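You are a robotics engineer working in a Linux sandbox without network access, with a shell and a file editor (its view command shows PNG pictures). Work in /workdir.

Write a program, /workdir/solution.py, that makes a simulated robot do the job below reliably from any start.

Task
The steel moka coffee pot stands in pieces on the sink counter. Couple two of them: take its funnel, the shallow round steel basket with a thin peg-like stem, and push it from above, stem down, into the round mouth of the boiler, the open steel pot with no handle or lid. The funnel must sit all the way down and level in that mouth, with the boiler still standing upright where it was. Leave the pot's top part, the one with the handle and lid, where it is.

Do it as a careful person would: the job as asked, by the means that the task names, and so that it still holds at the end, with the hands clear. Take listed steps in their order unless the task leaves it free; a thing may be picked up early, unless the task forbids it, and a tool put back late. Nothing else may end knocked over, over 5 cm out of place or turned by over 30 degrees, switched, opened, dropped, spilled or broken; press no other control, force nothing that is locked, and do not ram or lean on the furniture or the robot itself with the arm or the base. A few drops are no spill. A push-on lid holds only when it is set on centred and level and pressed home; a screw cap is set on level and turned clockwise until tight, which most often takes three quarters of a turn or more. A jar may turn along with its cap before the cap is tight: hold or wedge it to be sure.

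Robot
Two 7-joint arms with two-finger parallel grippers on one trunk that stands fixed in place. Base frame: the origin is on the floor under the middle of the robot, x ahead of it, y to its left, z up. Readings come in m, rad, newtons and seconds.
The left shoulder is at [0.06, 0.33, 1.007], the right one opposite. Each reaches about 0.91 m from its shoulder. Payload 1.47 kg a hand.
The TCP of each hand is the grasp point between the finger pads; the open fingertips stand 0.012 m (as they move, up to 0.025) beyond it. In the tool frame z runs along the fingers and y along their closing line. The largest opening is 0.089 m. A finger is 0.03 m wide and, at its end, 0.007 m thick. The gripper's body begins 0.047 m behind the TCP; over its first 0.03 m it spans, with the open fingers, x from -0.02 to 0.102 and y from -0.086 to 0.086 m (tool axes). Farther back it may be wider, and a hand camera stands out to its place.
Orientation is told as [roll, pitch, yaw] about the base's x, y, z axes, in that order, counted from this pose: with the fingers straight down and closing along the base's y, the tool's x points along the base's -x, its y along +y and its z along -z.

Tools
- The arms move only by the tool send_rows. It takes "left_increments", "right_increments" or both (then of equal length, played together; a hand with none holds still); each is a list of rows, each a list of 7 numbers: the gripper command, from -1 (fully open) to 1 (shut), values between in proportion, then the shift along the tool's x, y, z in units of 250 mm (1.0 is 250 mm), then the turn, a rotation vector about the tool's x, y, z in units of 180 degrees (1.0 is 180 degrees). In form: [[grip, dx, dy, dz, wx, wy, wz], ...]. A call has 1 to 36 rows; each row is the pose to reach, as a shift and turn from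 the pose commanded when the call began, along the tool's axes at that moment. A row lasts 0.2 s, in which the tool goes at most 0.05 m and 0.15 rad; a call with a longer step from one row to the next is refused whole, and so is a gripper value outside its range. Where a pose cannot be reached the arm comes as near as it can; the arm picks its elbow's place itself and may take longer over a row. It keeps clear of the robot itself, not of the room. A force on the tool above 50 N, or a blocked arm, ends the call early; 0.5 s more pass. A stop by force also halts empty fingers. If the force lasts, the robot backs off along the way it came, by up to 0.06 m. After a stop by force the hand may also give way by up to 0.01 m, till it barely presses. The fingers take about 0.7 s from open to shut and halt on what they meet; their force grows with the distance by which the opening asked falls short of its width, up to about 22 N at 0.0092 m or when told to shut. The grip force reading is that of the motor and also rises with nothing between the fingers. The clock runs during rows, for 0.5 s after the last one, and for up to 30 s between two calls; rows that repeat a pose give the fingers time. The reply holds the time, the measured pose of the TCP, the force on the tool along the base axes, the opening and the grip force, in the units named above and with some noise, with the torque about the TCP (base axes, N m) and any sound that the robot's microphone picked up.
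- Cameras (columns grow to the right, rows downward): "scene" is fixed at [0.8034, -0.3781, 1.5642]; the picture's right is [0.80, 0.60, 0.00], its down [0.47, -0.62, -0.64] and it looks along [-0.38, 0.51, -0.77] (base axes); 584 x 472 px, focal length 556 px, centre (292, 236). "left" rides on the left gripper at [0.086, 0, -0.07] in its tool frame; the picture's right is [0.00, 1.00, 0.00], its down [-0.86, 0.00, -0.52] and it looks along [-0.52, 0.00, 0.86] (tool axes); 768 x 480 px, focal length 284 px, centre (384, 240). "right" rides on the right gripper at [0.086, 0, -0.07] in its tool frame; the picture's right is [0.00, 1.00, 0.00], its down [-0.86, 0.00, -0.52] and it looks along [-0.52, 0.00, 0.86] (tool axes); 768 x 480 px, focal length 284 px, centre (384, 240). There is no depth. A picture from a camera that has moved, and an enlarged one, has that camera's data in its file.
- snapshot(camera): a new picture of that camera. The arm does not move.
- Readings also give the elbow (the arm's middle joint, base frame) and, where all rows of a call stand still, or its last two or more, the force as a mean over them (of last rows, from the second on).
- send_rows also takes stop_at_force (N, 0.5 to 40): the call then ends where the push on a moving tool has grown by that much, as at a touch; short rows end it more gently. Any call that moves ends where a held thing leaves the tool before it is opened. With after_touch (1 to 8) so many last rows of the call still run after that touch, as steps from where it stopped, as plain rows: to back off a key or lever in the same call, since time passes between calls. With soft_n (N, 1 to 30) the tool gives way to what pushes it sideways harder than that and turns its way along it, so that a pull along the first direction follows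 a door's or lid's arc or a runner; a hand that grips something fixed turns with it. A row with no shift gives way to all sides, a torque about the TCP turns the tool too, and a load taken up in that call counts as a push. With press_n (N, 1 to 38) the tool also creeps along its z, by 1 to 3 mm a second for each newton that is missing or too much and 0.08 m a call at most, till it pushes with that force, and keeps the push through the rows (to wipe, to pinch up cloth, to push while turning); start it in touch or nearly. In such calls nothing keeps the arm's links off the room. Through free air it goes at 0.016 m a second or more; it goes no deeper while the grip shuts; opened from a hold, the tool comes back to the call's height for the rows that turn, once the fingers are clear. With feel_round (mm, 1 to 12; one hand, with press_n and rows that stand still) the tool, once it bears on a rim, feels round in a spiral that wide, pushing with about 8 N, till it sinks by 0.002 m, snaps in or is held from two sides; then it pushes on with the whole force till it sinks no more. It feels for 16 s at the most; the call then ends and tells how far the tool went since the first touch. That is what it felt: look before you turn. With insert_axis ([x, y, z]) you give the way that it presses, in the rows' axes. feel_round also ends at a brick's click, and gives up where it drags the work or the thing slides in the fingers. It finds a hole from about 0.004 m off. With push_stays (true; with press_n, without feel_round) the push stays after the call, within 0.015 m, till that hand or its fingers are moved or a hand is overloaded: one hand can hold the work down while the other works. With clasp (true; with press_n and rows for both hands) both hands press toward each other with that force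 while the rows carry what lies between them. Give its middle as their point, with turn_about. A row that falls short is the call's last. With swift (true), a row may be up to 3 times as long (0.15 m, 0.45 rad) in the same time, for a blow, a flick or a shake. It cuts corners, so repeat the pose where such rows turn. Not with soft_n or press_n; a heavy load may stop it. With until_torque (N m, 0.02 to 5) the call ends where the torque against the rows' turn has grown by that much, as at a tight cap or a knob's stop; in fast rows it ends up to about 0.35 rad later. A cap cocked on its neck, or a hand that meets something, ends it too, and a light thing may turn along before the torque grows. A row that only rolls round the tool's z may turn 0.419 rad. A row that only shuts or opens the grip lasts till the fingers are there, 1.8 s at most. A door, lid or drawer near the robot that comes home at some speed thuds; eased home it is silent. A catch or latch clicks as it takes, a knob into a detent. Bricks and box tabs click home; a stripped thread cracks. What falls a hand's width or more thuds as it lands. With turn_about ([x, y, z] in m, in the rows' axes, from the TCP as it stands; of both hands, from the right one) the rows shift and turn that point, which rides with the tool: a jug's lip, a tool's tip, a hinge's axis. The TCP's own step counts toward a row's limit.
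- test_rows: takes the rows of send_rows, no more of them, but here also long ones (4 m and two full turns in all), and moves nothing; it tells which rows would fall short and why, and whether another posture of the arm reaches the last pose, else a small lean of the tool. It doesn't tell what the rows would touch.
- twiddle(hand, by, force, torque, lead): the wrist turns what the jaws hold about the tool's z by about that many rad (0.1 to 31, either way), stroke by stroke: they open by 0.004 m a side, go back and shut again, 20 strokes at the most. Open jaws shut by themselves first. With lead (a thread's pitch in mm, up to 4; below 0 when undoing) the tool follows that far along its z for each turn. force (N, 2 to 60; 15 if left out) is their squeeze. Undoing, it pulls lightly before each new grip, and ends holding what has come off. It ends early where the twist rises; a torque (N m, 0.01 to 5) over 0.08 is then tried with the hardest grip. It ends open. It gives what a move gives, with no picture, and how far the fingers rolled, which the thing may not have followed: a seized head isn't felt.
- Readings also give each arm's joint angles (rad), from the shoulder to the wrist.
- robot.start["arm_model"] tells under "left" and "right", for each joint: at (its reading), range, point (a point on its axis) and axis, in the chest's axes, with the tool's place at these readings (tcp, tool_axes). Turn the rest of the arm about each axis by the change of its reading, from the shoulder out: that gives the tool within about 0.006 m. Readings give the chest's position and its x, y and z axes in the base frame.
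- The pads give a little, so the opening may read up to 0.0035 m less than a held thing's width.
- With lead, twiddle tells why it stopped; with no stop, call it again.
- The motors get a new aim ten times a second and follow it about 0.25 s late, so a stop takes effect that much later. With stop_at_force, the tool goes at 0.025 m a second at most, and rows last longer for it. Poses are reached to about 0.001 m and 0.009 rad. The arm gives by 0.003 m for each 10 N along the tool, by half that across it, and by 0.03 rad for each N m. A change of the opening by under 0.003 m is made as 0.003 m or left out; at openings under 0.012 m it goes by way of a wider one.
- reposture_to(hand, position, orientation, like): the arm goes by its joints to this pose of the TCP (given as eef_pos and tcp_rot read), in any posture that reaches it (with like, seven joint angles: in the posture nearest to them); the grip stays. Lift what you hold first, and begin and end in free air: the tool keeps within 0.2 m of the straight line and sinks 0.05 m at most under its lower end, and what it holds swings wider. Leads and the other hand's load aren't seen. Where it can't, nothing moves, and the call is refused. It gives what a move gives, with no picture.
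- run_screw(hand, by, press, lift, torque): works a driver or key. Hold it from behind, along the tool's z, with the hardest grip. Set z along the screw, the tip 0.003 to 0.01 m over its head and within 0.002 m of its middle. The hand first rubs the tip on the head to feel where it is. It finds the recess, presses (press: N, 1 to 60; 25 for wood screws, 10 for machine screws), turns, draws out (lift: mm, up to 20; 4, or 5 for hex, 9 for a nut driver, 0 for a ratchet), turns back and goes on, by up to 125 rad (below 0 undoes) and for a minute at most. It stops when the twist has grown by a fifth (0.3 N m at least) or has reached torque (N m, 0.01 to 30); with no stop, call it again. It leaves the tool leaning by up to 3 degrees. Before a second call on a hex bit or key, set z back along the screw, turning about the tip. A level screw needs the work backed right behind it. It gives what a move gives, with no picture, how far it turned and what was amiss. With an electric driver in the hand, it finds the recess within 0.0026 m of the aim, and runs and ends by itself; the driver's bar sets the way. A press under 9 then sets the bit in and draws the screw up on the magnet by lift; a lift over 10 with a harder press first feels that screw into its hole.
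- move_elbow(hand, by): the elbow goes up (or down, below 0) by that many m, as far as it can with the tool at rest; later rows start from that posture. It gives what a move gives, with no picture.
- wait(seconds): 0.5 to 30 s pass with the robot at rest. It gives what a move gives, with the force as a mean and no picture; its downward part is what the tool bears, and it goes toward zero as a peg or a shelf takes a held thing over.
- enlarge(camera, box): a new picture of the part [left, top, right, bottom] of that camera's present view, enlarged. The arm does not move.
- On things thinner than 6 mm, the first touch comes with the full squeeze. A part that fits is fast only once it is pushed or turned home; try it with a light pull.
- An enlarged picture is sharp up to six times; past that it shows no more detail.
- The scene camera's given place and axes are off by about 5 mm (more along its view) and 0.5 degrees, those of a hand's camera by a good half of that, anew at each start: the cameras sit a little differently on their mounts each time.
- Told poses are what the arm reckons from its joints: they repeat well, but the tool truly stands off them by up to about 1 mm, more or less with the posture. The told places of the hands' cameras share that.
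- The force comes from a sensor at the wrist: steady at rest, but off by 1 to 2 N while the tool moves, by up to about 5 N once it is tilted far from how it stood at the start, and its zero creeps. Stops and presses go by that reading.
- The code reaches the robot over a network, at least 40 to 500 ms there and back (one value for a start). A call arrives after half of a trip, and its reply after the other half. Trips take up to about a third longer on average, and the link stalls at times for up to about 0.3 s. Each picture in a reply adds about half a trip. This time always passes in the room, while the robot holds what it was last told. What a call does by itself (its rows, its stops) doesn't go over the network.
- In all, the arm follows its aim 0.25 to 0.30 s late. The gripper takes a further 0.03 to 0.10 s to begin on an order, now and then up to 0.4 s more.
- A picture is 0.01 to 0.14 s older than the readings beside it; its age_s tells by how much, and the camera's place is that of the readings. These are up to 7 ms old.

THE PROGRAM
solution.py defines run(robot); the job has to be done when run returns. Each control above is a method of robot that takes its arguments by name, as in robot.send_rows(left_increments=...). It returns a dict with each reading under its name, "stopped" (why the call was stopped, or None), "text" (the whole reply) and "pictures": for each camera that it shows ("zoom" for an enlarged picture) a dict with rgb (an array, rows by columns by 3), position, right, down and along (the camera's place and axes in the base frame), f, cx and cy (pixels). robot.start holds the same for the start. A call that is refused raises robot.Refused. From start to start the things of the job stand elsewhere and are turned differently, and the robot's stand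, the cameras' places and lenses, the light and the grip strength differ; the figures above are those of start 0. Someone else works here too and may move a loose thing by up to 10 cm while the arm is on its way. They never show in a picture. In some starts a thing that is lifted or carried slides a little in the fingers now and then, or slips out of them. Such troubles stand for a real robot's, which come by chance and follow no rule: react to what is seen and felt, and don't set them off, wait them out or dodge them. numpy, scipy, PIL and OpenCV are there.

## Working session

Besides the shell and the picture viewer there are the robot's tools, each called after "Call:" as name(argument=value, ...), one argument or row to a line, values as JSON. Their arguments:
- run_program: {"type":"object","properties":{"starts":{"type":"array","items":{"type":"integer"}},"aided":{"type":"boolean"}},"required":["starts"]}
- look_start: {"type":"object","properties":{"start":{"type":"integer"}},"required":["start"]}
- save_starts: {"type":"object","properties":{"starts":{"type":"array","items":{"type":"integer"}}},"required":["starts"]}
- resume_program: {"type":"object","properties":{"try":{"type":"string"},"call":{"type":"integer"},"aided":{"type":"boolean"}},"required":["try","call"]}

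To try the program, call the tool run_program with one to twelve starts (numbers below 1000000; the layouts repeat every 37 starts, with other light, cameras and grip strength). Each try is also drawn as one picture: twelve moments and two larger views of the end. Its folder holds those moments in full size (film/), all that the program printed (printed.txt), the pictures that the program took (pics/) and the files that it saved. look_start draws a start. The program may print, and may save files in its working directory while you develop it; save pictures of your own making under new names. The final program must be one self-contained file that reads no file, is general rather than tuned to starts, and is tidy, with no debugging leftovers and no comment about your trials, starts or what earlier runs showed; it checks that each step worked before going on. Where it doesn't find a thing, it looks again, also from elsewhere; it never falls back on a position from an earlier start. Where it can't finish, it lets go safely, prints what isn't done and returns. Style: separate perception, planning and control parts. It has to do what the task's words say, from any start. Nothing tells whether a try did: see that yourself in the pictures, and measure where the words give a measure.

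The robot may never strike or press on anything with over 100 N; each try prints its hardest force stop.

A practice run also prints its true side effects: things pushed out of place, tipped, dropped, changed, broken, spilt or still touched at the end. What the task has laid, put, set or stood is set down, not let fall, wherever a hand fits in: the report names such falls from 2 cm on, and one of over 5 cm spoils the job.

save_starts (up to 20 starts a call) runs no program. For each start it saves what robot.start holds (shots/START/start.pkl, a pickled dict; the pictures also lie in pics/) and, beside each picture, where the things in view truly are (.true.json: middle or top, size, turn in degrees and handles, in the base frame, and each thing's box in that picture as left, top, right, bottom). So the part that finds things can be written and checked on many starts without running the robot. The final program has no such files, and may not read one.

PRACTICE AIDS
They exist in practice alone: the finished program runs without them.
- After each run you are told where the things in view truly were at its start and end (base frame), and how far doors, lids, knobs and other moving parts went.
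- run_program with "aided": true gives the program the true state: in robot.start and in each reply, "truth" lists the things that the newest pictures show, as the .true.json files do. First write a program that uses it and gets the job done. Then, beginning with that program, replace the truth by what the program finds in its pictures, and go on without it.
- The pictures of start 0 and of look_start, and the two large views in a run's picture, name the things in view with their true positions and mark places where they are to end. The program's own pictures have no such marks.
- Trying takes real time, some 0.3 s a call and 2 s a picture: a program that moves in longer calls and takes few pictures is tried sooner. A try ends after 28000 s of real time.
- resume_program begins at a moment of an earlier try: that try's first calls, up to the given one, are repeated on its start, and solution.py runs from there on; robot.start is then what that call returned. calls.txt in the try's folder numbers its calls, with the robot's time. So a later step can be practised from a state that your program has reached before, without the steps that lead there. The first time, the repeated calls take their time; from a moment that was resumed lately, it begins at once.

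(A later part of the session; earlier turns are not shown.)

```bash
cd /workdir; cat src/a_geometry.py src/b_*.py
```

```text
"""Couples the funnel of a moka pot into its boiler.

The file has five parts: geometry, perception, planning, control and the job that ties them together.
Lengths are in metres and angles in radians.
"""
from dataclasses import dataclass
from functools import cached_property
from itertools import chain, cycle, islice, product

import cv2
import numpy as np
from scipy import ndimage
from scipy.spatial.transform import Rotation


# ----------------------------------------------------------------------------------------------------
# Geometry
# ----------------------------------------------------------------------------------------------------

UP = np.array([0.0, 0.0, 1.0])
HANDS = ("left", "right")
SIDE = {"left": 1, "right": -1}
COUNTER_HEIGHT = 0.85
SINK_DEPTH = 0.136
SINK_HALF_SIZE = np.array([0.164, 0.157])

# Both parts have their origin in the middle of the rim, with z pointing out of the mouth.
FUNNEL_RADIUS = 0.036
FUNNEL_BORE = 0.0345
BASKET_HEIGHT = 0.025
BASKET_DEPTH = 0.0247
STEM_RADIUS = 0.0063
FUNNEL_HEIGHT = 0.086
FUNNEL_OUTLINE = np.array([[side * radius, 0, -depth] for side in (-1, 1) for radius, depth in (
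    (FUNNEL_RADIUS, 0), (FUNNEL_RADIUS, BASKET_HEIGHT), (STEM_RADIUS, 0.065), (STEM_RADIUS, FUNNEL_HEIGHT))])
LYING_TILT, BALANCED_TILT = np.radians([65, 97])
BOILER_RADIUS = 0.0555
BOILER_HEIGHT = 0.09


class Failure(Exception):
    """The job cannot go on."""


def unit(vectors):
    return vectors / np.linalg.norm(vectors, axis=-1, keepdims=True)


def turn(axis, angle):
    return Rotation.from_euler(axis, angle).as_matrix()


def tipped(heading, tilt):
    """Axes whose z leans by `tilt` towards the heading and whose y stays level."""
    return turn("z", heading) @ turn("y", tilt)


def circle(count):
    return np.arange(count) * 2 * np.pi / count


def compass(count):
    """Level directions, evenly spread."""
    return np.column_stack([np.cos(circle(count)), np.sin(circle(count)), np.zeros(count)])


def sink_radius(offsets):
    """A distance from the middle of the sink that is 1 all along its edge, a rounded square."""
    return np.linalg.norm(offsets[..., :2] / SINK_HALF_SIZE, ord=3.2, axis=-1)


def angle_between(a, b):
    return np.arccos(np.clip(unit(a) @ unit(b), -1, 1))


def swing(a, b):
    """The shortest rotation that takes the direction a to b."""
    normal = np.cross(a, b) + 1e-12
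    return Rotation.from_rotvec(unit(normal) * angle_between(a, b)).as_matrix()


def flat_distance(a, b):
    return np.linalg.norm((a - b)[:2])


def bearing(origin, point):
    return np.arctan2(point[1] - origin[1], point[0] - origin[0])


@dataclass
class Pose:
    at: np.ndarray
    axes: np.ndarray

    @property
    def z(self):
        return self.axes[:, 2]

    @property
    def tilt(self):
        return angle_between(self.z, UP)

    def __matmul__(self, other):
        return Pose(self.place(other.at), self.axes @ other.axes)

    def place(self, points):
        return self.at + points @ self.axes.T

    def inverse(self):
        return Pose(-self.axes.T @ self.at, self.axes.T)

    def shifted(self, shift):
        return Pose(self.at + shift, self.axes)

    def at_height(self, height):
        return self.shifted((height - self.at[2]) * UP)

    def spun(self, angle):
        return Pose(self.at, self.axes @ turn("z", angle))

    def angle_to(self, other):
        return np.arccos(np.clip((np.sum(self.axes * other.axes) - 1) / 2, -1, 1))


def steps_along(path, step):
    """Poses from the first of a path through the others, at most `step` and a small turn apart."""
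    for start, end in zip(path, path[1:]):
        shift, rotation = end.at - start.at, Rotation.from_matrix(start.axes.T @ end.axes).as_rotvec()
        count = max(1, int(np.ceil(max(np.linalg.norm(shift) / step, np.linalg.norm(rotation) / 0.13))))
        for share in np.arange(1, count + 1) / count:
            yield Pose(start.at + share * shift, start.axes @ Rotation.from_rotvec(share * rotation).as_matrix())


def resting_funnel(place, heading, tilt):
    """The funnel with its rim over a place and its lowest point level with that place."""
    axes = tipped(heading, tilt)
    return Pose(place - np.min(FUNNEL_OUTLINE @ turn("y", tilt)[2]) * UP, axes)


def tool_pose(readings, hand):
    axes = Rotation.from_euler("xyz", readings[hand + "_tcp_rot"]).as_matrix() @ np.diag([-1.0, 1.0, -1.0])
    return Pose(np.array(readings[hand + "_eef_pos"], float), axes)


# ----------------------------------------------------------------------------------------------------
# Perception: wire models of the parts, matched against the edges in the pictures
# ----------------------------------------------------------------------------------------------------
# A wire is an array of rows [point, tangent]: places on an edge, and the way the edge runs there.

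def segment(start, end, count):
    start, end = np.array(start, float), np.array(end, float)
    points = start + np.outer((np.arange(count) + 0.5) / count, end - start)
    return np.stack([points, np.tile(unit(end - start), (count, 1))], axis=1)


def polygon(corners):
    return np.concatenate([segment(a, b, 3) for a, b in zip(corners, np.roll(corners, -1, axis=0))])


def ring(radii, height):
    """A level polygon of twenty corners, which take the given radii in turn."""
    return polygon(compass(20) * np.resize(radii, (20, 1)) + height * UP)


def flanks(top, bottom, eye, count):
    """The two outlines, seen from the eye, of a cone between two (radius, height) pairs."""
    slope = (bottom[0] - top[0]) / (top[1] - bottom[1])
    cosine = (top[0] - slope * (eye[2] - top[1])) / (np.hypot(eye[0], eye[1]) + 1e-9)
    if abs(cosine) >= 1:
        return np.zeros((0, 2, 3))
    angles = np.arctan2(eye[1], eye[0]) + np.arccos(cosine) * np.array([-1, 1])
    return np.concatenate([segment(*([r * np.cos(a), r * np.sin(a), z] for r, z in (top, bottom)), count)
                           for a in angles])


def sight_radius(wire, eye, height):
    """How far from the axis the lines of sight to the wire cross the given height."""
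    points = wire[:, 0]
    share = (height - points[:, 2:]) / (eye[2] - points[:, 2:] + 1e-9)
    return np.linalg.norm((points + share * (eye - points))[:, :2], axis=1)


def faces_eye(wire, eye):
    points = wire[:, 0, :2]
    return np.sum(points * (eye[:2] - points), axis=1) > 0


class Funnel:
    name = "funnel"
    period = np.pi / 10
    outer, inner = ring(FUNNEL_RADIUS, 0), ring(FUNNEL_BORE, 0)
    floor, bottom = ring(FUNNEL_BORE, -BASKET_DEPTH), ring(FUNNEL_RADIUS, -BASKET_HEIGHT)

    def edges(self, eye):
        above, below = eye[2] > 0, eye[2] < -BASKET_HEIGHT
        stem = flanks((STEM_RADIUS, -BASKET_HEIGHT), (STEM_RADIUS, -FUNNEL_HEIGHT), eye, 14)
        wires = [self.outer[above | faces_eye(self.outer, eye)],
                 self.bottom[below | faces_eye(self.bottom, eye)],
                 flanks((FUNNEL_RADIUS, 0), (FUNNEL_RADIUS, -BASKET_HEIGHT), eye, 6),
                 stem[below | (sight_radius(stem, eye, -BASKET_HEIGHT) > FUNNEL_RADIUS)]]
        if above:
            wires += [self.inner, self.floor[sight_radius(self.floor, eye, 0) < FUNNEL_BORE]]
        return np.concatenate(wires)


class Boiler:
    name = "boiler"
    period = np.pi / 5
    outer, inner = ring([0.0445, 0.0419], 0), ring([0.0415, 0.039], 0)

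    def edges(self, eye):
        wires = [self.outer, self.inner]
        if np.hypot(eye[0], eye[1]) > 0.15:
            wires.append(flanks((0.0425, 0), (BOILER_RADIUS, -BOILER_HEIGHT), eye, 10))
        return np.concatenate(wires)


class Sink:
    outline = polygon(compass(40) / sink_radius(compass(40))[:, None])

    def edges(self, eye):
        return self.outline


class OpenFingers:
    """The fingers in the tool's frame, as the hand's own camera sees them."""

    def edges(self, eye):
        wires = []
        for side in (-1, 1):
            pad, groove, back = side * np.array([0.0444, 0.0467, 0.0516])
            wires += [segment([0.0111, pad, 0.0102], [-0.0114, pad, 0.0102], 14),
                      segment([-0.0144, pad, 0.0072], [-0.0144, pad, -0.0237], 22),
                      segment([0.0156, back, 0.0072], [0.0156, back, -0.025], 22),
                      segment([0.0156, groove, 0.0072], [0.0156, groove, -0.025], 14),
                      segment([0.0156, groove + side * 0.001, -0.028], [0.0156, back - side * 0.0005, -0.028], 8)]
        return np.concatenate(wires)


FUNNEL, BOILER, SINK, FINGERS = Funnel(), Boiler(), Sink(), OpenFingers()


class View:
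    """One picture with the geometry of its camera."""

    def __init__(self, camera, picture, mount_error):
        self.camera = camera
        u, _, vt = np.linalg.svd(np.array([picture["right"], picture["down"], picture["along"]], float))
        self.axes = u @ vt
        self.eye = np.array(picture["position"], float) + mount_error @ self.axes
        self.focal = picture["f"]
        self.matrix = np.array([[self.focal, 0, picture["cx"] - 0.5],
                                [0, self.focal, picture["cy"] - 0.5], [0, 0, 1]]) @ self.axes
        self.size = np.array(picture["rgb"].shape[1::-1])
        self.fields = {0: self.edge_field(picture["rgb"])}

    @staticmethod
    def edge_field(rgb):
        """The gradient with its angle doubled: light and dark edges count alike, and speckle cancels."""
        smooth = cv2.GaussianBlur(16 * np.sqrt(rgb.astype(np.float32)), (0, 0), 0.7)
        gx, gy = cv2.Sobel(smooth, -1, 1, 0, scale=1 / 8), cv2.Sobel(smooth, -1, 0, 1, scale=1 / 8)
        xx, yy, xy = (gx * gx).mean(axis=2), (gy * gy).mean(axis=2), (gx * gy).mean(axis=2)
        contrast = (xx + yy + cv2.GaussianBlur(xx + yy, (0, 0), 2.5)) / 2 + 4
        return np.dstack([(xx - yy) / contrast, 2 * xy / contrast])

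    def field(self, blur):
        if blur not in self.fields:
            self.fields[blur] = cv2.GaussianBlur(self.fields[0], (0, 0), blur)
        return self.fields[blur]

    def project(self, points):
        rays = (points - self.eye) @ self.matrix.T
        return rays[..., :2] / np.maximum(rays[..., 2:], 1e-3)

    def pixels_per_metre(self, point):
        return self.focal / max((point - self.eye) @ self.axes[2], 1e-3)

    def blur(self, point, length):
        """A length at this point in pixels, rounded to halves."""
        return round(2 * length * self.pixels_per_metre(point)) / 2

    def shows(self, point, margin=0):
        pixel = self.project(point)
        return bool(np.all(pixel > margin) and np.all(pixel < self.size - margin))

    def match(self, model, pose, shifts, turns=None, blur=0):
        """How well the picture's edges run along the model's, for each shift (and small turn) of the pose.

        All directions count about alike, so that one long straight edge cannot pass for a part.
        """
        points, tangents = (model.edges(pose.inverse().place(self.eye)) @ pose.axes.T).transpose(1, 0, 2)
        run = unit(self.project(pose.at + points + 1e-4 * tangents) - self.project(pose.at + points) + 1e-9)
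        wanted = np.column_stack([run[:, 1] ** 2 - run[:, 0] ** 2, -2 * run[:, 0] * run[:, 1]])
        rarity = 1 / np.square(1 + wanted @ wanted.T).sum(axis=1, keepdims=True)
        wanted = (wanted * rarity / rarity.sum()).astype(np.float32)
        if turns is not None:
            points = points @ Rotation.from_rotvec(turns).as_matrix().transpose(0, 2, 1)
        offsets = (points @ self.matrix.T).astype(np.float32)
        origins = ((pose.at + shifts - self.eye) @ self.matrix.T).astype(np.float32)
        u, v, depth = (origins[:, None, i] + offsets[..., i] for i in range(3))
        depth = np.maximum(depth, 1e-3)
        found = cv2.remap(self.field(blur), u / depth, v / depth, cv2.INTER_LINEAR)
        return found.reshape(len(shifts), -1) @ wanted.ravel()


def grid(*ranges):
    return np.stack(np.meshgrid(*ranges, indexing="ij"), axis=-1).reshape(-1, len(ranges))


def maximise(score, spread, rounds=8, samples=200):
    """Cross-entropy search round zero for the best argument of a vectorised function."""
    random = np.random.default_rng(0)
    mean, covariance = np.zeros(len(spread)), np.diag(np.square(spread))
    for _ in range(rounds):
        trials = random.multivariate_normal(mean, covariance, samples)
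        trials[0] = mean
        best = trials[np.argsort(-score(trials))[:samples // 10]]
        mean, covariance = best.mean(axis=0), 0.7 * np.cov(best.T) + 0.3 * covariance
    return mean


def mount_error(readings, hand):
    """How far a hand's camera sits from its told place, in its own axes, judged by the open fingers."""
    view, tool = View(hand, readings["pictures"][hand], np.zeros(3)), tool_pose(readings, hand)
    shifts = grid(*[np.linspace(-0.009, 0.009, 19)] * 3)
    seen = tool.shifted(shifts[view.match(FINGERS, tool, shifts, blur=1.5).argmax()])
    seen = seen.shifted(maximise(lambda trials: view.match(FINGERS, seen, trials), [0.0007] * 3))
    return view.axes @ (tool.at - seen.at)
```

```bash
cd /workdir; cat src/c_fit.py src/d_eyes.py src/e_planning.py
```

```text
@dataclass
class Sighting:
    pose: Pose
    score: float


def best_of(sightings, count):
    return sorted(sightings, key=lambda sighting: -sighting.score)[:count]


def sweep(view, model, guess, reach):
    """The best place for the guess within `reach` of it, sideways."""
    steps = np.arange(-reach, reach + 1e-6, 0.001)
    shifts = grid(steps, steps, [0.0])
    scores = view.match(model, guess, shifts, blur=view.blur(guess.at, 0.0006))
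    return Sighting(guess.shifted(shifts[scores.argmax()]), scores.max())


def polish(views, model, pose, grain, rises, tilts):
    """Improves a pose that is off by about `grain`; its height and tilt change only where allowed."""
    shift = grain * np.array([1, 1, 1.5 * rises])
    rotation = grain * 30 * np.array([[tilts], [tilts], [1]]) * pose.axes.T

    def score(trials):
        shifts, turns = trials[:, :3] * shift, trials[:, 3:] @ rotation
        matches = [view.match(model, pose, shifts, turns, view.blur(pose.at, grain / 2)) for view in views]
        return np.mean(matches, axis=0)

    change = maximise(score, np.ones(6))
    better = Pose(pose.at + change[:3] * shift, Rotation.from_rotvec(change[3:] @ rotation).as_matrix() @ pose.axes)
    return Sighting(better, float(score(change[None])[0]))


def fit(view, model, guesses, reach, rise=0.0, tilts=False):
    """The part's pose near one of the guesses: within `reach` sideways and about `rise` in height."""
    heights = np.linspace(-rise, rise, 2 * round(rise / 0.004) + 1)
    starts = []
    for guess in guesses:
        sight = unit(view.eye - guess.at)
        starts += [sweep(view, model, guess.spun(spin).shifted(sight * height / sight[2]), reach)
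                   for height in heights for spin in np.arange(4) / 4 * model.period]
    for grain, count in ((0.0012, 8), (0.0007, 4), (0.0004, 2)):
        starts = [polish([view], model, start.pose, grain, rise > 0, tilts) for start in best_of(starts, count)]
    return best_of(starts, 1)[0]


CLEAR_SCORE, SURE_SCORE, FAIR_SCORE = 0.6, 0.5, 0.4
WORKSPACE = ((0.2, -0.6), (1.1, 0.7))
UPRIGHT_FUNNEL = [resting_funnel(COUNTER_HEIGHT * UP, 0, 0)]
UPRIGHT_BOILER = [Pose((COUNTER_HEIGHT + BOILER_HEIGHT) * UP, turn("z", share * BOILER.period))
                  for share in np.arange(3) / 3]


def score_map(view, model, rest, xs, ys, tile=32):
    """The match of a resting pose at each place of a grid, allowing for the camera's error."""
    scores = np.zeros((len(xs), len(ys)), np.float32)
    for i in range(0, len(xs), tile):
        for j in range(0, len(ys), tile):
            places = grid(xs[i:i + tile], ys[j:j + tile], [0.0])
            middle = places.mean(axis=0)
            if view.shows(rest.at + middle, margin=-40):
                patch = scores[i:i + tile, j:j + tile]
                patch[:] = view.match(model, rest.shifted(middle), places - middle, blur=1).reshape(patch.shape)
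    return ndimage.maximum_filter(scores, 5 if view.camera in HANDS else 9)


def likely_poses(views, model, rests, corners, count):
    """The resting poses between two corners that the views support best together, each at a place of its own."""
    xs, ys = (np.arange(corners[0][i], corners[1][i], 0.003) for i in range(2))
    totals = np.array([sum(score_map(view, model, rest, xs, ys) for view in views) for rest in rests])
    poses = []
    for _ in range(count):
        peak = np.argwhere(totals == totals.max())
        which, (i, j) = peak[0, 0], np.round(np.median(peak[:, 1:], axis=0)).astype(int)
        poses.append(rests[which].shifted(np.array([xs[i], ys[j], 0])))
        totals[:, max(i - 8, 0):i + 9, max(j - 8, 0):j + 9] = 0
    return poses


def find_sink(views):
    """The middle of the sink at the height of the counter, or None."""
    guess = likely_poses(views, SINK, [Pose(COUNTER_HEIGHT * UP, np.eye(3))], WORKSPACE, count=1)[0]
    nearest = min(views, key=lambda view: np.linalg.norm(view.eye - guess.at))
    seen = sweep(nearest, SINK, guess, 0.012)
    return seen.pose.at if seen.score > SURE_SCORE else None


def fit_fallen_funnel(views, corners):
    """The funnel, standing or lying on the level area between two corners, as one camera saw it from several places."""
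    ways = [(0, 0), (0, np.pi)] + [(heading, tilt) for heading in circle(36) for tilt in (LYING_TILT, BALANCED_TILT)]
    rests = [resting_funnel(corners[0][2] * UP, *way) for way in ways]
    poses = [pose for rest in rests for pose in likely_poses(views, FUNNEL, [rest], corners, count=2)]
    for grain, count in ((0.003, 40), (0.0015, 12), (0.0007, 1)):
        sightings = best_of([polish(views, FUNNEL, pose, grain, True, True) for pose in poses], count)
        poses = [seen.pose for seen in sightings]
    return sightings[0]


class Eyes:
    """Takes the pictures and finds the parts in them."""

    def __init__(self, robot):
        self.robot = robot
        self.errors = {hand: mount_error(robot.start, hand) for hand in HANDS} | {"scene": np.zeros(3)}

    def look(self, camera):
        return View(camera, self.robot.snapshot(camera=camera)["pictures"][camera], self.errors[camera])

    def close_up(self, view, point):
        """The view itself if the point is near, else an enlargement round that point."""
        scale = view.pixels_per_metre(point)
        if scale > 1500:
            return view
        half = 0.08 * scale * np.array([[-1], [1]])
        box = np.clip(view.project(point) + half, 0, view.size).astype(int).ravel().tolist()
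        picture = self.robot.enlarge(camera=view.camera, box=box)["pictures"]["zoom"]
        return View(view.camera, picture, self.errors[view.camera])

    def track(self, view, model, guesses, reach, rise=0.0, tilts=False):
        """Fits a part near the guesses in a camera's present view."""
        if not view.shows(guesses[0].at, margin=5):
            return Sighting(guesses[0], 0.0)
        return fit(self.close_up(view, guesses[0].at), model, guesses, reach, rise, tilts)

    def search(self, views, model, rests):
        """Where on the counter the part stands, or None. The hands' cameras are the more exact ones."""
        for guess in likely_poses(views, model, rests, WORKSPACE, count=4):
            sightings = {view.camera: self.track(view, model, [guess], 0.02, 0.004) for view in views}
            sure = {camera: seen for camera, seen in sightings.items() if seen.score > SURE_SCORE}
            if sure:
                return best_of([seen for camera, seen in sure.items() if camera in HANDS] or sure.values(), 1)[0].pose
        return None


class Watch:
    """Tells from cameras that stand still whether the boiler stays in its place while the hand hides it."""

    def __init__(self, eyes, cameras, boiler):
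        self.eyes = eyes
        sightings = {camera: eyes.track(eyes.look(camera), BOILER, [boiler], 0.02, 0.008) for camera in cameras}
        self.first = {camera: seen for camera, seen in sightings.items() if seen.score > FAIR_SCORE}

    def sees_no_change(self):
        for camera, first in self.first.items():
            seen = self.eyes.track(self.eyes.look(camera), BOILER, [first.pose], 0.012)
            if seen.score > 0.3 * first.score and flat_distance(seen.pose.at, first.pose.at) < 0.002:
                return True
        return not self.first


# ----------------------------------------------------------------------------------------------------
# Planning: hand poses from part poses
# ----------------------------------------------------------------------------------------------------

SHOULDERS = {hand: np.array([0.06, 0.33 * SIDE[hand], 1.007]) for hand in HANDS}
CARRY_HEIGHT = 0.12
BEST_LEAN, MOST_LEAN = np.radians(35), np.radians(66)

# Places of the left hand as (x, y, z, heading, lean); the right hand takes their mirror image.
LOOKOUTS = [(0.42, 0.25, 1.18, -0.3, 0.87), (0.5, 0.38, 1.2, -0.5, 0.7), (0.36, 0.17, 1.22, 0.3, 0.7)]
# Shifts that give each new search for a fallen funnel other views than the one before.
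SIDESTEPS = [(0, 0, 0), (0.02, 0.05, 0), (-0.02, -0.05, 0), (0.03, -0.02, 0.01)]

# The fingers' lowest corner in the tool's frame, when they hold the basket and when they are shut.
PAD_CORNER, SHUT_FINGERTIP = np.array([[-0.015, 0, 0.018], [-0.015, 0, 0.0245]])
# The open hand as balls (x, y, z, radius) in the tool's frame: fingertips, fingers, links, camera, palm and wrist.
HAND_BALLS = np.array([(x, y, 0.017, 0.006) for x in (-0.011, 0.011) for y in (-0.048, 0.048)]
                      + [(0, y, -0.03, 0.022) for y in (-0.052, 0.052)]
                      + [(0, y, -0.064, 0.028) for y in (-0.066, 0.066)]
                      + [(0.086, 0, -0.066, 0.036), (0, 0, -0.095, 0.054), (0, 0, -0.128, 0.06),
                         (0, 0, -0.17, 0.06), (0, 0, -0.25, 0.07)])


def tool_axes(heading, lean):
    """The fingers point down, leaning towards the heading, with the camera on that side."""
    return tipped(heading, -lean) @ np.diag([1.0, -1.0, -1.0])


def lookout(hand, place):
    x, y, z, heading, lean = place
    return Pose(np.array([x, SIDE[hand] * y, z]), tool_axes(SIDE[hand] * heading, lean))


def way_to_lookout(hand, tool, wrist_angle, place):
    """A path that rolls the wrist through the middle of its range, not against its stops."""
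    end = lookout(hand, place)
    return [tool.shifted((end.at - tool.at) / 2).spun(SIDE[hand] * wrist_angle / 2), end]


def watch_post(hand, boiler):
    """Where the free hand is out of the way and has the boiler in view."""
    at = np.array([0.36, SIDE[hand] * 0.5, 1.2])
    return Pose(at, tool_axes(np.clip(bearing(at, boiler.at), -0.8, 0.8), 0.95))


def spare_reach(hand, tool):
    """How much farther the arm could stretch at this pose."""
    wrist = tool.at - 0.247 * tool.z - SHOULDERS[hand]
    along = wrist @ tool.z
    return 0.649 - np.hypot(along, np.linalg.norm(wrist - along * tool.z) - 0.076)


def route(hand, path, step):
    """Poses along a path, drawn towards the shoulder wherever a turn on the way would stretch the arm too far."""
    poses = [tool.shifted(max(0.01 - spare_reach(hand, tool), 0) * unit((SHOULDERS[hand] - tool.at) * (1 - UP)))
             for tool in steps_along(path, step)]
    return list(steps_along([path[0], *poses], step))


def above(hand, point, height):
    """The tool over a point with its camera looking down, or leaning as much farther as its reach asks for."""
    heading = bearing(SHOULDERS[hand], point)
    tools = [Pose(point + height * UP, tool_axes(heading, lean)) for lean in np.arange(BEST_LEAN, 1.3, 0.05)]
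    return next((tool for tool in tools if spare_reach(hand, tool) > 0.02), tools[-1])


def backed_off(tool, distance):
    """The tool drawn back from a grasp, as nearly upward as it can without brushing what is between its jaws."""
    closing = tool.axes[:, 1]
    return tool.shifted(distance * unit(UP - closing[2] * closing))


def lifted(tool):
    """The pose over this one from which the hand can travel with the funnel."""
    rise = np.clip(COUNTER_HEIGHT + BOILER_HEIGHT + CARRY_HEIGHT - tool.at[2], 0, CARRY_HEIGHT)
    tool = backed_off(tool, rise)
    return tool.at_height(max(tool.at[2], COUNTER_HEIGHT + 0.13))


def holding(held, funnel):
    """The tool's pose that brings the held funnel to the given pose, with the jaws closing along that pose's y."""
    ahead = unit(np.cross(held.z, [0.0, 1.0, 0.0]))
    axes = funnel.axes @ np.array([ahead, np.cross(held.z, ahead), held.z])
    return Pose(funnel.at - axes @ held.at, axes)


def following(tool, expected, seen):
    """The tool's pose that is to the funnel as seen what `tool` is to the funnel as expected."""
    rotation = swing(expected.z, seen.z)
    return Pose(seen.at + rotation @ (tool.at - expected.at), rotation @ tool.axes)


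def slid_poses(held):
    """Where the funnel may be in the fingers after a slide along its axis or a swing between the pads."""
    return [Pose(turn("y", angle) @ (held.at - slide * held.z), turn("y", angle) @ held.axes)
            for slide in (0, 0.01, 0.02) for angle in (0, -0.15, 0.15)]


class Room:
    """The free space over the counter and in the sink. Lengths are counted from the middle of the sink's edge."""

    WALL = 0.245
    SINK_LIP, SINK_ROUNDING = 0.006, 0.07
    # Upright cylinders (x, y, radius, bottom, top) round the tap, the kettle, the pot's top and the sponge.
    KEEP_OUT = [(0.195, 0.017, 0.045, 0.17, 0.41), (0.115, 0.025, 0.05, 0.32, 0.41),
                (0.14, -0.52, 0.085, 0, 0.05), (0.14, -0.52, 0.076, 0, 0.13), (0.14, -0.52, 0.066, 0, 0.24),
                (0.129, -0.458, 0.024, 0.15, 0.22), (0.155, -0.605, 0.035, 0, 0.22),
                (0.015, -0.742, 0.07, 0, 0.16), (-0.163, -0.821, 0.05, 0, 0.035)]
    # Where a fallen funnel may lie: the hand that looks, its lean, the places it looks from, and two corners.
    LANDING_AREAS = [("left", 0.85, [(-0.16, -0.44, 0.27), (-0.1, -0.3, 0.27), (-0.16, -0.16, 0.25)],
                      [(-0.215, -0.58, 0), (0.24, 0.22, 0)]),
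                     ("left", BEST_LEAN, [(-0.06, -0.09, 0.13), (-0.15, 0, 0.15), (-0.07, 0.08, 0.13)],
                      [(-0.14, -0.14, -SINK_DEPTH), (0.14, 0.14, -SINK_DEPTH)]),
                     ("right", 0.7, [(-0.2, -0.75, 0.27), (-0.14, -0.62, 0.28), (-0.2, -0.5, 0.27)],
                      [(-0.215, -0.9, 0), (0.1, -0.48, 0)])]
    FREE_SPOTS = [(-0.06, -0.29, 0), (0.03, -0.29, 0), (-0.06, -0.37, 0), (-0.06, -0.45, 0), (-0.06, -0.53, 0)]

    def __init__(self, sink, boiler):
        self.sink, self.boiler = sink, boiler

    def gaps(self, points):
        """How far each point is from the nearest obstacle."""
        x, y, z = (points - self.sink).T
        inset = (1 - sink_radius(points - self.sink)) * SINK_HALF_SIZE.mean() - self.SINK_LIP
        bowl = self.SINK_ROUNDING - np.hypot(np.maximum(self.SINK_ROUNDING - inset, 0),
                                             np.maximum(self.SINK_ROUNDING - SINK_DEPTH - z, 0))
        gaps = [np.where(z > 0, np.hypot(z, np.maximum(inset, 0)), bowl), self.WALL - x]
        boiler = (*(self.boiler.at - self.sink)[:2], BOILER_RADIUS, 0, BOILER_HEIGHT)
        for middle_x, middle_y, radius, bottom, top in self.KEEP_OUT + [boiler]:
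            gaps.append(np.max([np.hypot(x - middle_x, y - middle_y) - radius, bottom - z, z - top], axis=0))
        return np.min(gaps, axis=0)

    def allows(self, hand, *path, slack=0.0):
        """Whether the arm reaches these poses, with the hand's balls nowhere deeper than `slack` in an obstacle."""
        return (all(spare_reach(hand, tool) > 0.015 for tool in path)
                and all(np.all(self.gaps(tool.place(HAND_BALLS[:, :3])) > HAND_BALLS[:, 3] - slack)
                        for tool in chain(path, steps_along(path, 0.03))))

    def rests(self):
        """Ways for the funnel to lie on the counter, clear of the boiler, as (spot, heading of its mouth)."""
        headings = np.pi + np.array([-0.5, 0.5, -1, 1, 0, -1.5, 1.5, -2.3, 2.3, np.pi])
        for spot, heading in product(self.sink + self.FREE_SPOTS, headings):
            outline = resting_funnel(spot, heading, LYING_TILT).place(FUNNEL_OUTLINE)
            if all(flat_distance(point, self.boiler.at) > BOILER_RADIUS + 0.06 for point in outline):
                yield spot, heading

    def landing_areas(self, aside):
        """For each area the hand, its poses for the pictures (moved aside as asked) and the two corners."""
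        for hand, lean, points, corners in self.LANDING_AREAS:
            tools = [Pose(point + aside, tool_axes(0, lean)) for point in self.sink + points]
            yield hand, tools, self.sink + corners


@dataclass
class Grasp:
    """A way to hold the funnel: its pose in the tool's frame, and the width between the jaws."""
    held: Pose
    width: float
    suits_boiler: bool
    cost: float


def entering_grasps():
    """Grasps across the rim from the funnel's open side, the only ones that let it enter the boiler.

    The pads' lowest corners lie just behind the funnel's axis, so that it leaves them without a swing.
    """
    for lean in np.arange(np.radians(25), MOST_LEAN, np.radians(5)):
        axes = tool_axes(0, lean)
        tool = Pose(np.array([-0.0025 - axes[0] @ PAD_CORNER, 0, 0.001]), axes)
        yield Grasp(tool.inverse(), 2 * FUNNEL_BORE, True, abs(lean - BEST_LEAN))


def other_grasps():
    """Grasps of the basket, the stem or the basket's two faces, by which the funnel can be laid down another way."""
    basket, stem = 2 * FUNNEL_BORE, 2 * STEM_RADIUS
    for depth, shortfall, width in ((0.012, 0, basket), (0.026, 0, basket), (0.058, 0.01, stem)):
        for lean in np.radians(np.arange(-175, 181, 5)):
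            axes = tool_axes(0, lean)
            held = Pose(-depth * UP - shortfall * axes[:, 2], axes).inverse()
            x, _, z = held.place(FUNNEL_OUTLINE).T
            meets_palm = np.any((z < -0.042) & (x > -0.025))
            if not meets_palm:
                yield Grasp(held, width, False, 10 + 5 * depth)
    for roll in (-np.pi / 2, np.pi / 2):
        pinch = Pose(np.array([-FUNNEL_BORE, 0, -BASKET_HEIGHT / 2]), tool_axes(0, np.pi / 2)).spun(roll)
        yield Grasp(pinch.inverse(), BASKET_HEIGHT, False, 20)


def hand_poses(hand, funnel, helds):
    """For each hold, (cost, pose) of the hand on all sides of the funnel's axis where its fingers point downward."""
    easy = above(hand, funnel.at, 0)
    level = Pose(funnel.at, tipped(bearing(np.zeros(3), funnel.z), funnel.tilt))
    sides = [level.spun(angle) for angle in circle(24)]
    for held in helds:
        tools = (side @ held.inverse() for side in sides)
        yield [(2 * abs(tool.axes[2, 1]) + 0.4 * tool.angle_to(easy), tool) for tool in tools
               if -tool.z[2] > np.cos(MOST_LEAN) and abs(tool.axes[2, 1]) < 0.5]


def ranked_picks(room, funnel, grasps, tried):
    """All (hand, grasp, pose of the tool) that come at the funnel from above: the easy and untried ones first."""
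    def repeats(tool):
        return sum(flat_distance(tool.at, old.at) < 0.02 and tool.angle_to(old) < 0.3 for old in tried)

    picks = []
    for hand in HANDS:
        distance = max(flat_distance(SHOULDERS[hand], point) for point in (funnel.at, room.boiler.at))
        for grasp, poses in zip(grasps, hand_poses(hand, funnel, [grasp.held for grasp in grasps])):
            picks += [(cost + grasp.cost + 2 * distance + 6 * repeats(tool), hand, grasp, tool) for cost, tool in poses]
    return [pick[1:] for pick in sorted(picks, key=lambda pick: pick[0])]


@dataclass
class Way:
    """Where a hand goes with the funnel: it first looks from `start`, and `seat` is None if it only lays it down."""
    start: Pose
    path: list
    seat: Pose | None = None


@dataclass
class Plan:
    """A hand takes the funnel at the pose `pick`, and brings it along a way. `path` is the whole round."""
    hand: str
    grasp: Grasp
    pick: Pose
    way: Way
    path: list


class Planner:
    """Chooses grasps and ways for one place of the boiler."""

    def __init__(self, room):
        self.room = room
        self.grasps = [*entering_grasps(), *other_grasps()]

    def ways_in(self, hand, held):
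        """Ways into the boiler's mouth, one for each side from which the hand can bring the funnel there."""
        mouth = self.room.boiler.at
        for offset in (0, -0.5, 0.5, -1, 1):
            seat = Pose(mouth, turn("z", bearing(SHOULDERS[hand], mouth) + SIDE[hand] * offset))
            high, low, end = (holding(held, seat.shifted(height * UP)) for height in (CARRY_HEIGHT, 0.035, 0.02))
            if self.room.allows(hand, high, low):
                yield Way(above(hand, mouth, CARRY_HEIGHT), [high, end], seat)

    @cached_property
    def rests(self):
        """The room's rests, first those that leave a wide choice of grasps for the way in."""
        grasps = list(entering_grasps())

        def choices(rest):
            return len(list(islice(self.plans(resting_funnel(*rest, LYING_TILT), grasps=grasps, slacks=[0]), 36)))

        return sorted(self.room.rests(), key=choices, reverse=True)

    def ways_down(self, hand, held):
        """Ways to lay the held funnel on the counter for a new grasp."""
        for (spot, heading), tilt in product(self.rests, LYING_TILT + np.array([0, 0.35, 0.7])):
            poses = next(hand_poses(hand, resting_funnel(spot, heading, tilt), [held]))
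            for _, tool in sorted(poses, key=lambda pose: pose[0]):
                if self.room.allows(hand, tool, lifted(tool)):
                    start = above(hand, spot, 0.2)
                    yield Way(start, [start, lifted(tool), tool])
                    break

    def plans(self, funnel, tried=(), grasps=None, slacks=(0, 0.008)):
        """The ways to move the funnel on, the best first. Tight ones, where the hand has to feel its way, come last."""
        room = self.room
        for slack, (hand, grasp, pick) in product(slacks, ranked_picks(room, funnel, grasps or self.grasps, tried)):
            retreat = [pick, backed_off(pick, CARRY_HEIGHT), lifted(pick)]
            if room.allows(hand, *retreat, slack=slack):
                ways = self.ways_in if grasp.suits_boiler else self.ways_down
                for way in islice(ways(hand, grasp.held), 3):
                    if room.allows(hand, way.start, retreat[-1], *way.path[:-1]):
                        yield Plan(hand, grasp, pick, way, [way.start, *retreat[:0:-1], *retreat, *way.path])
```

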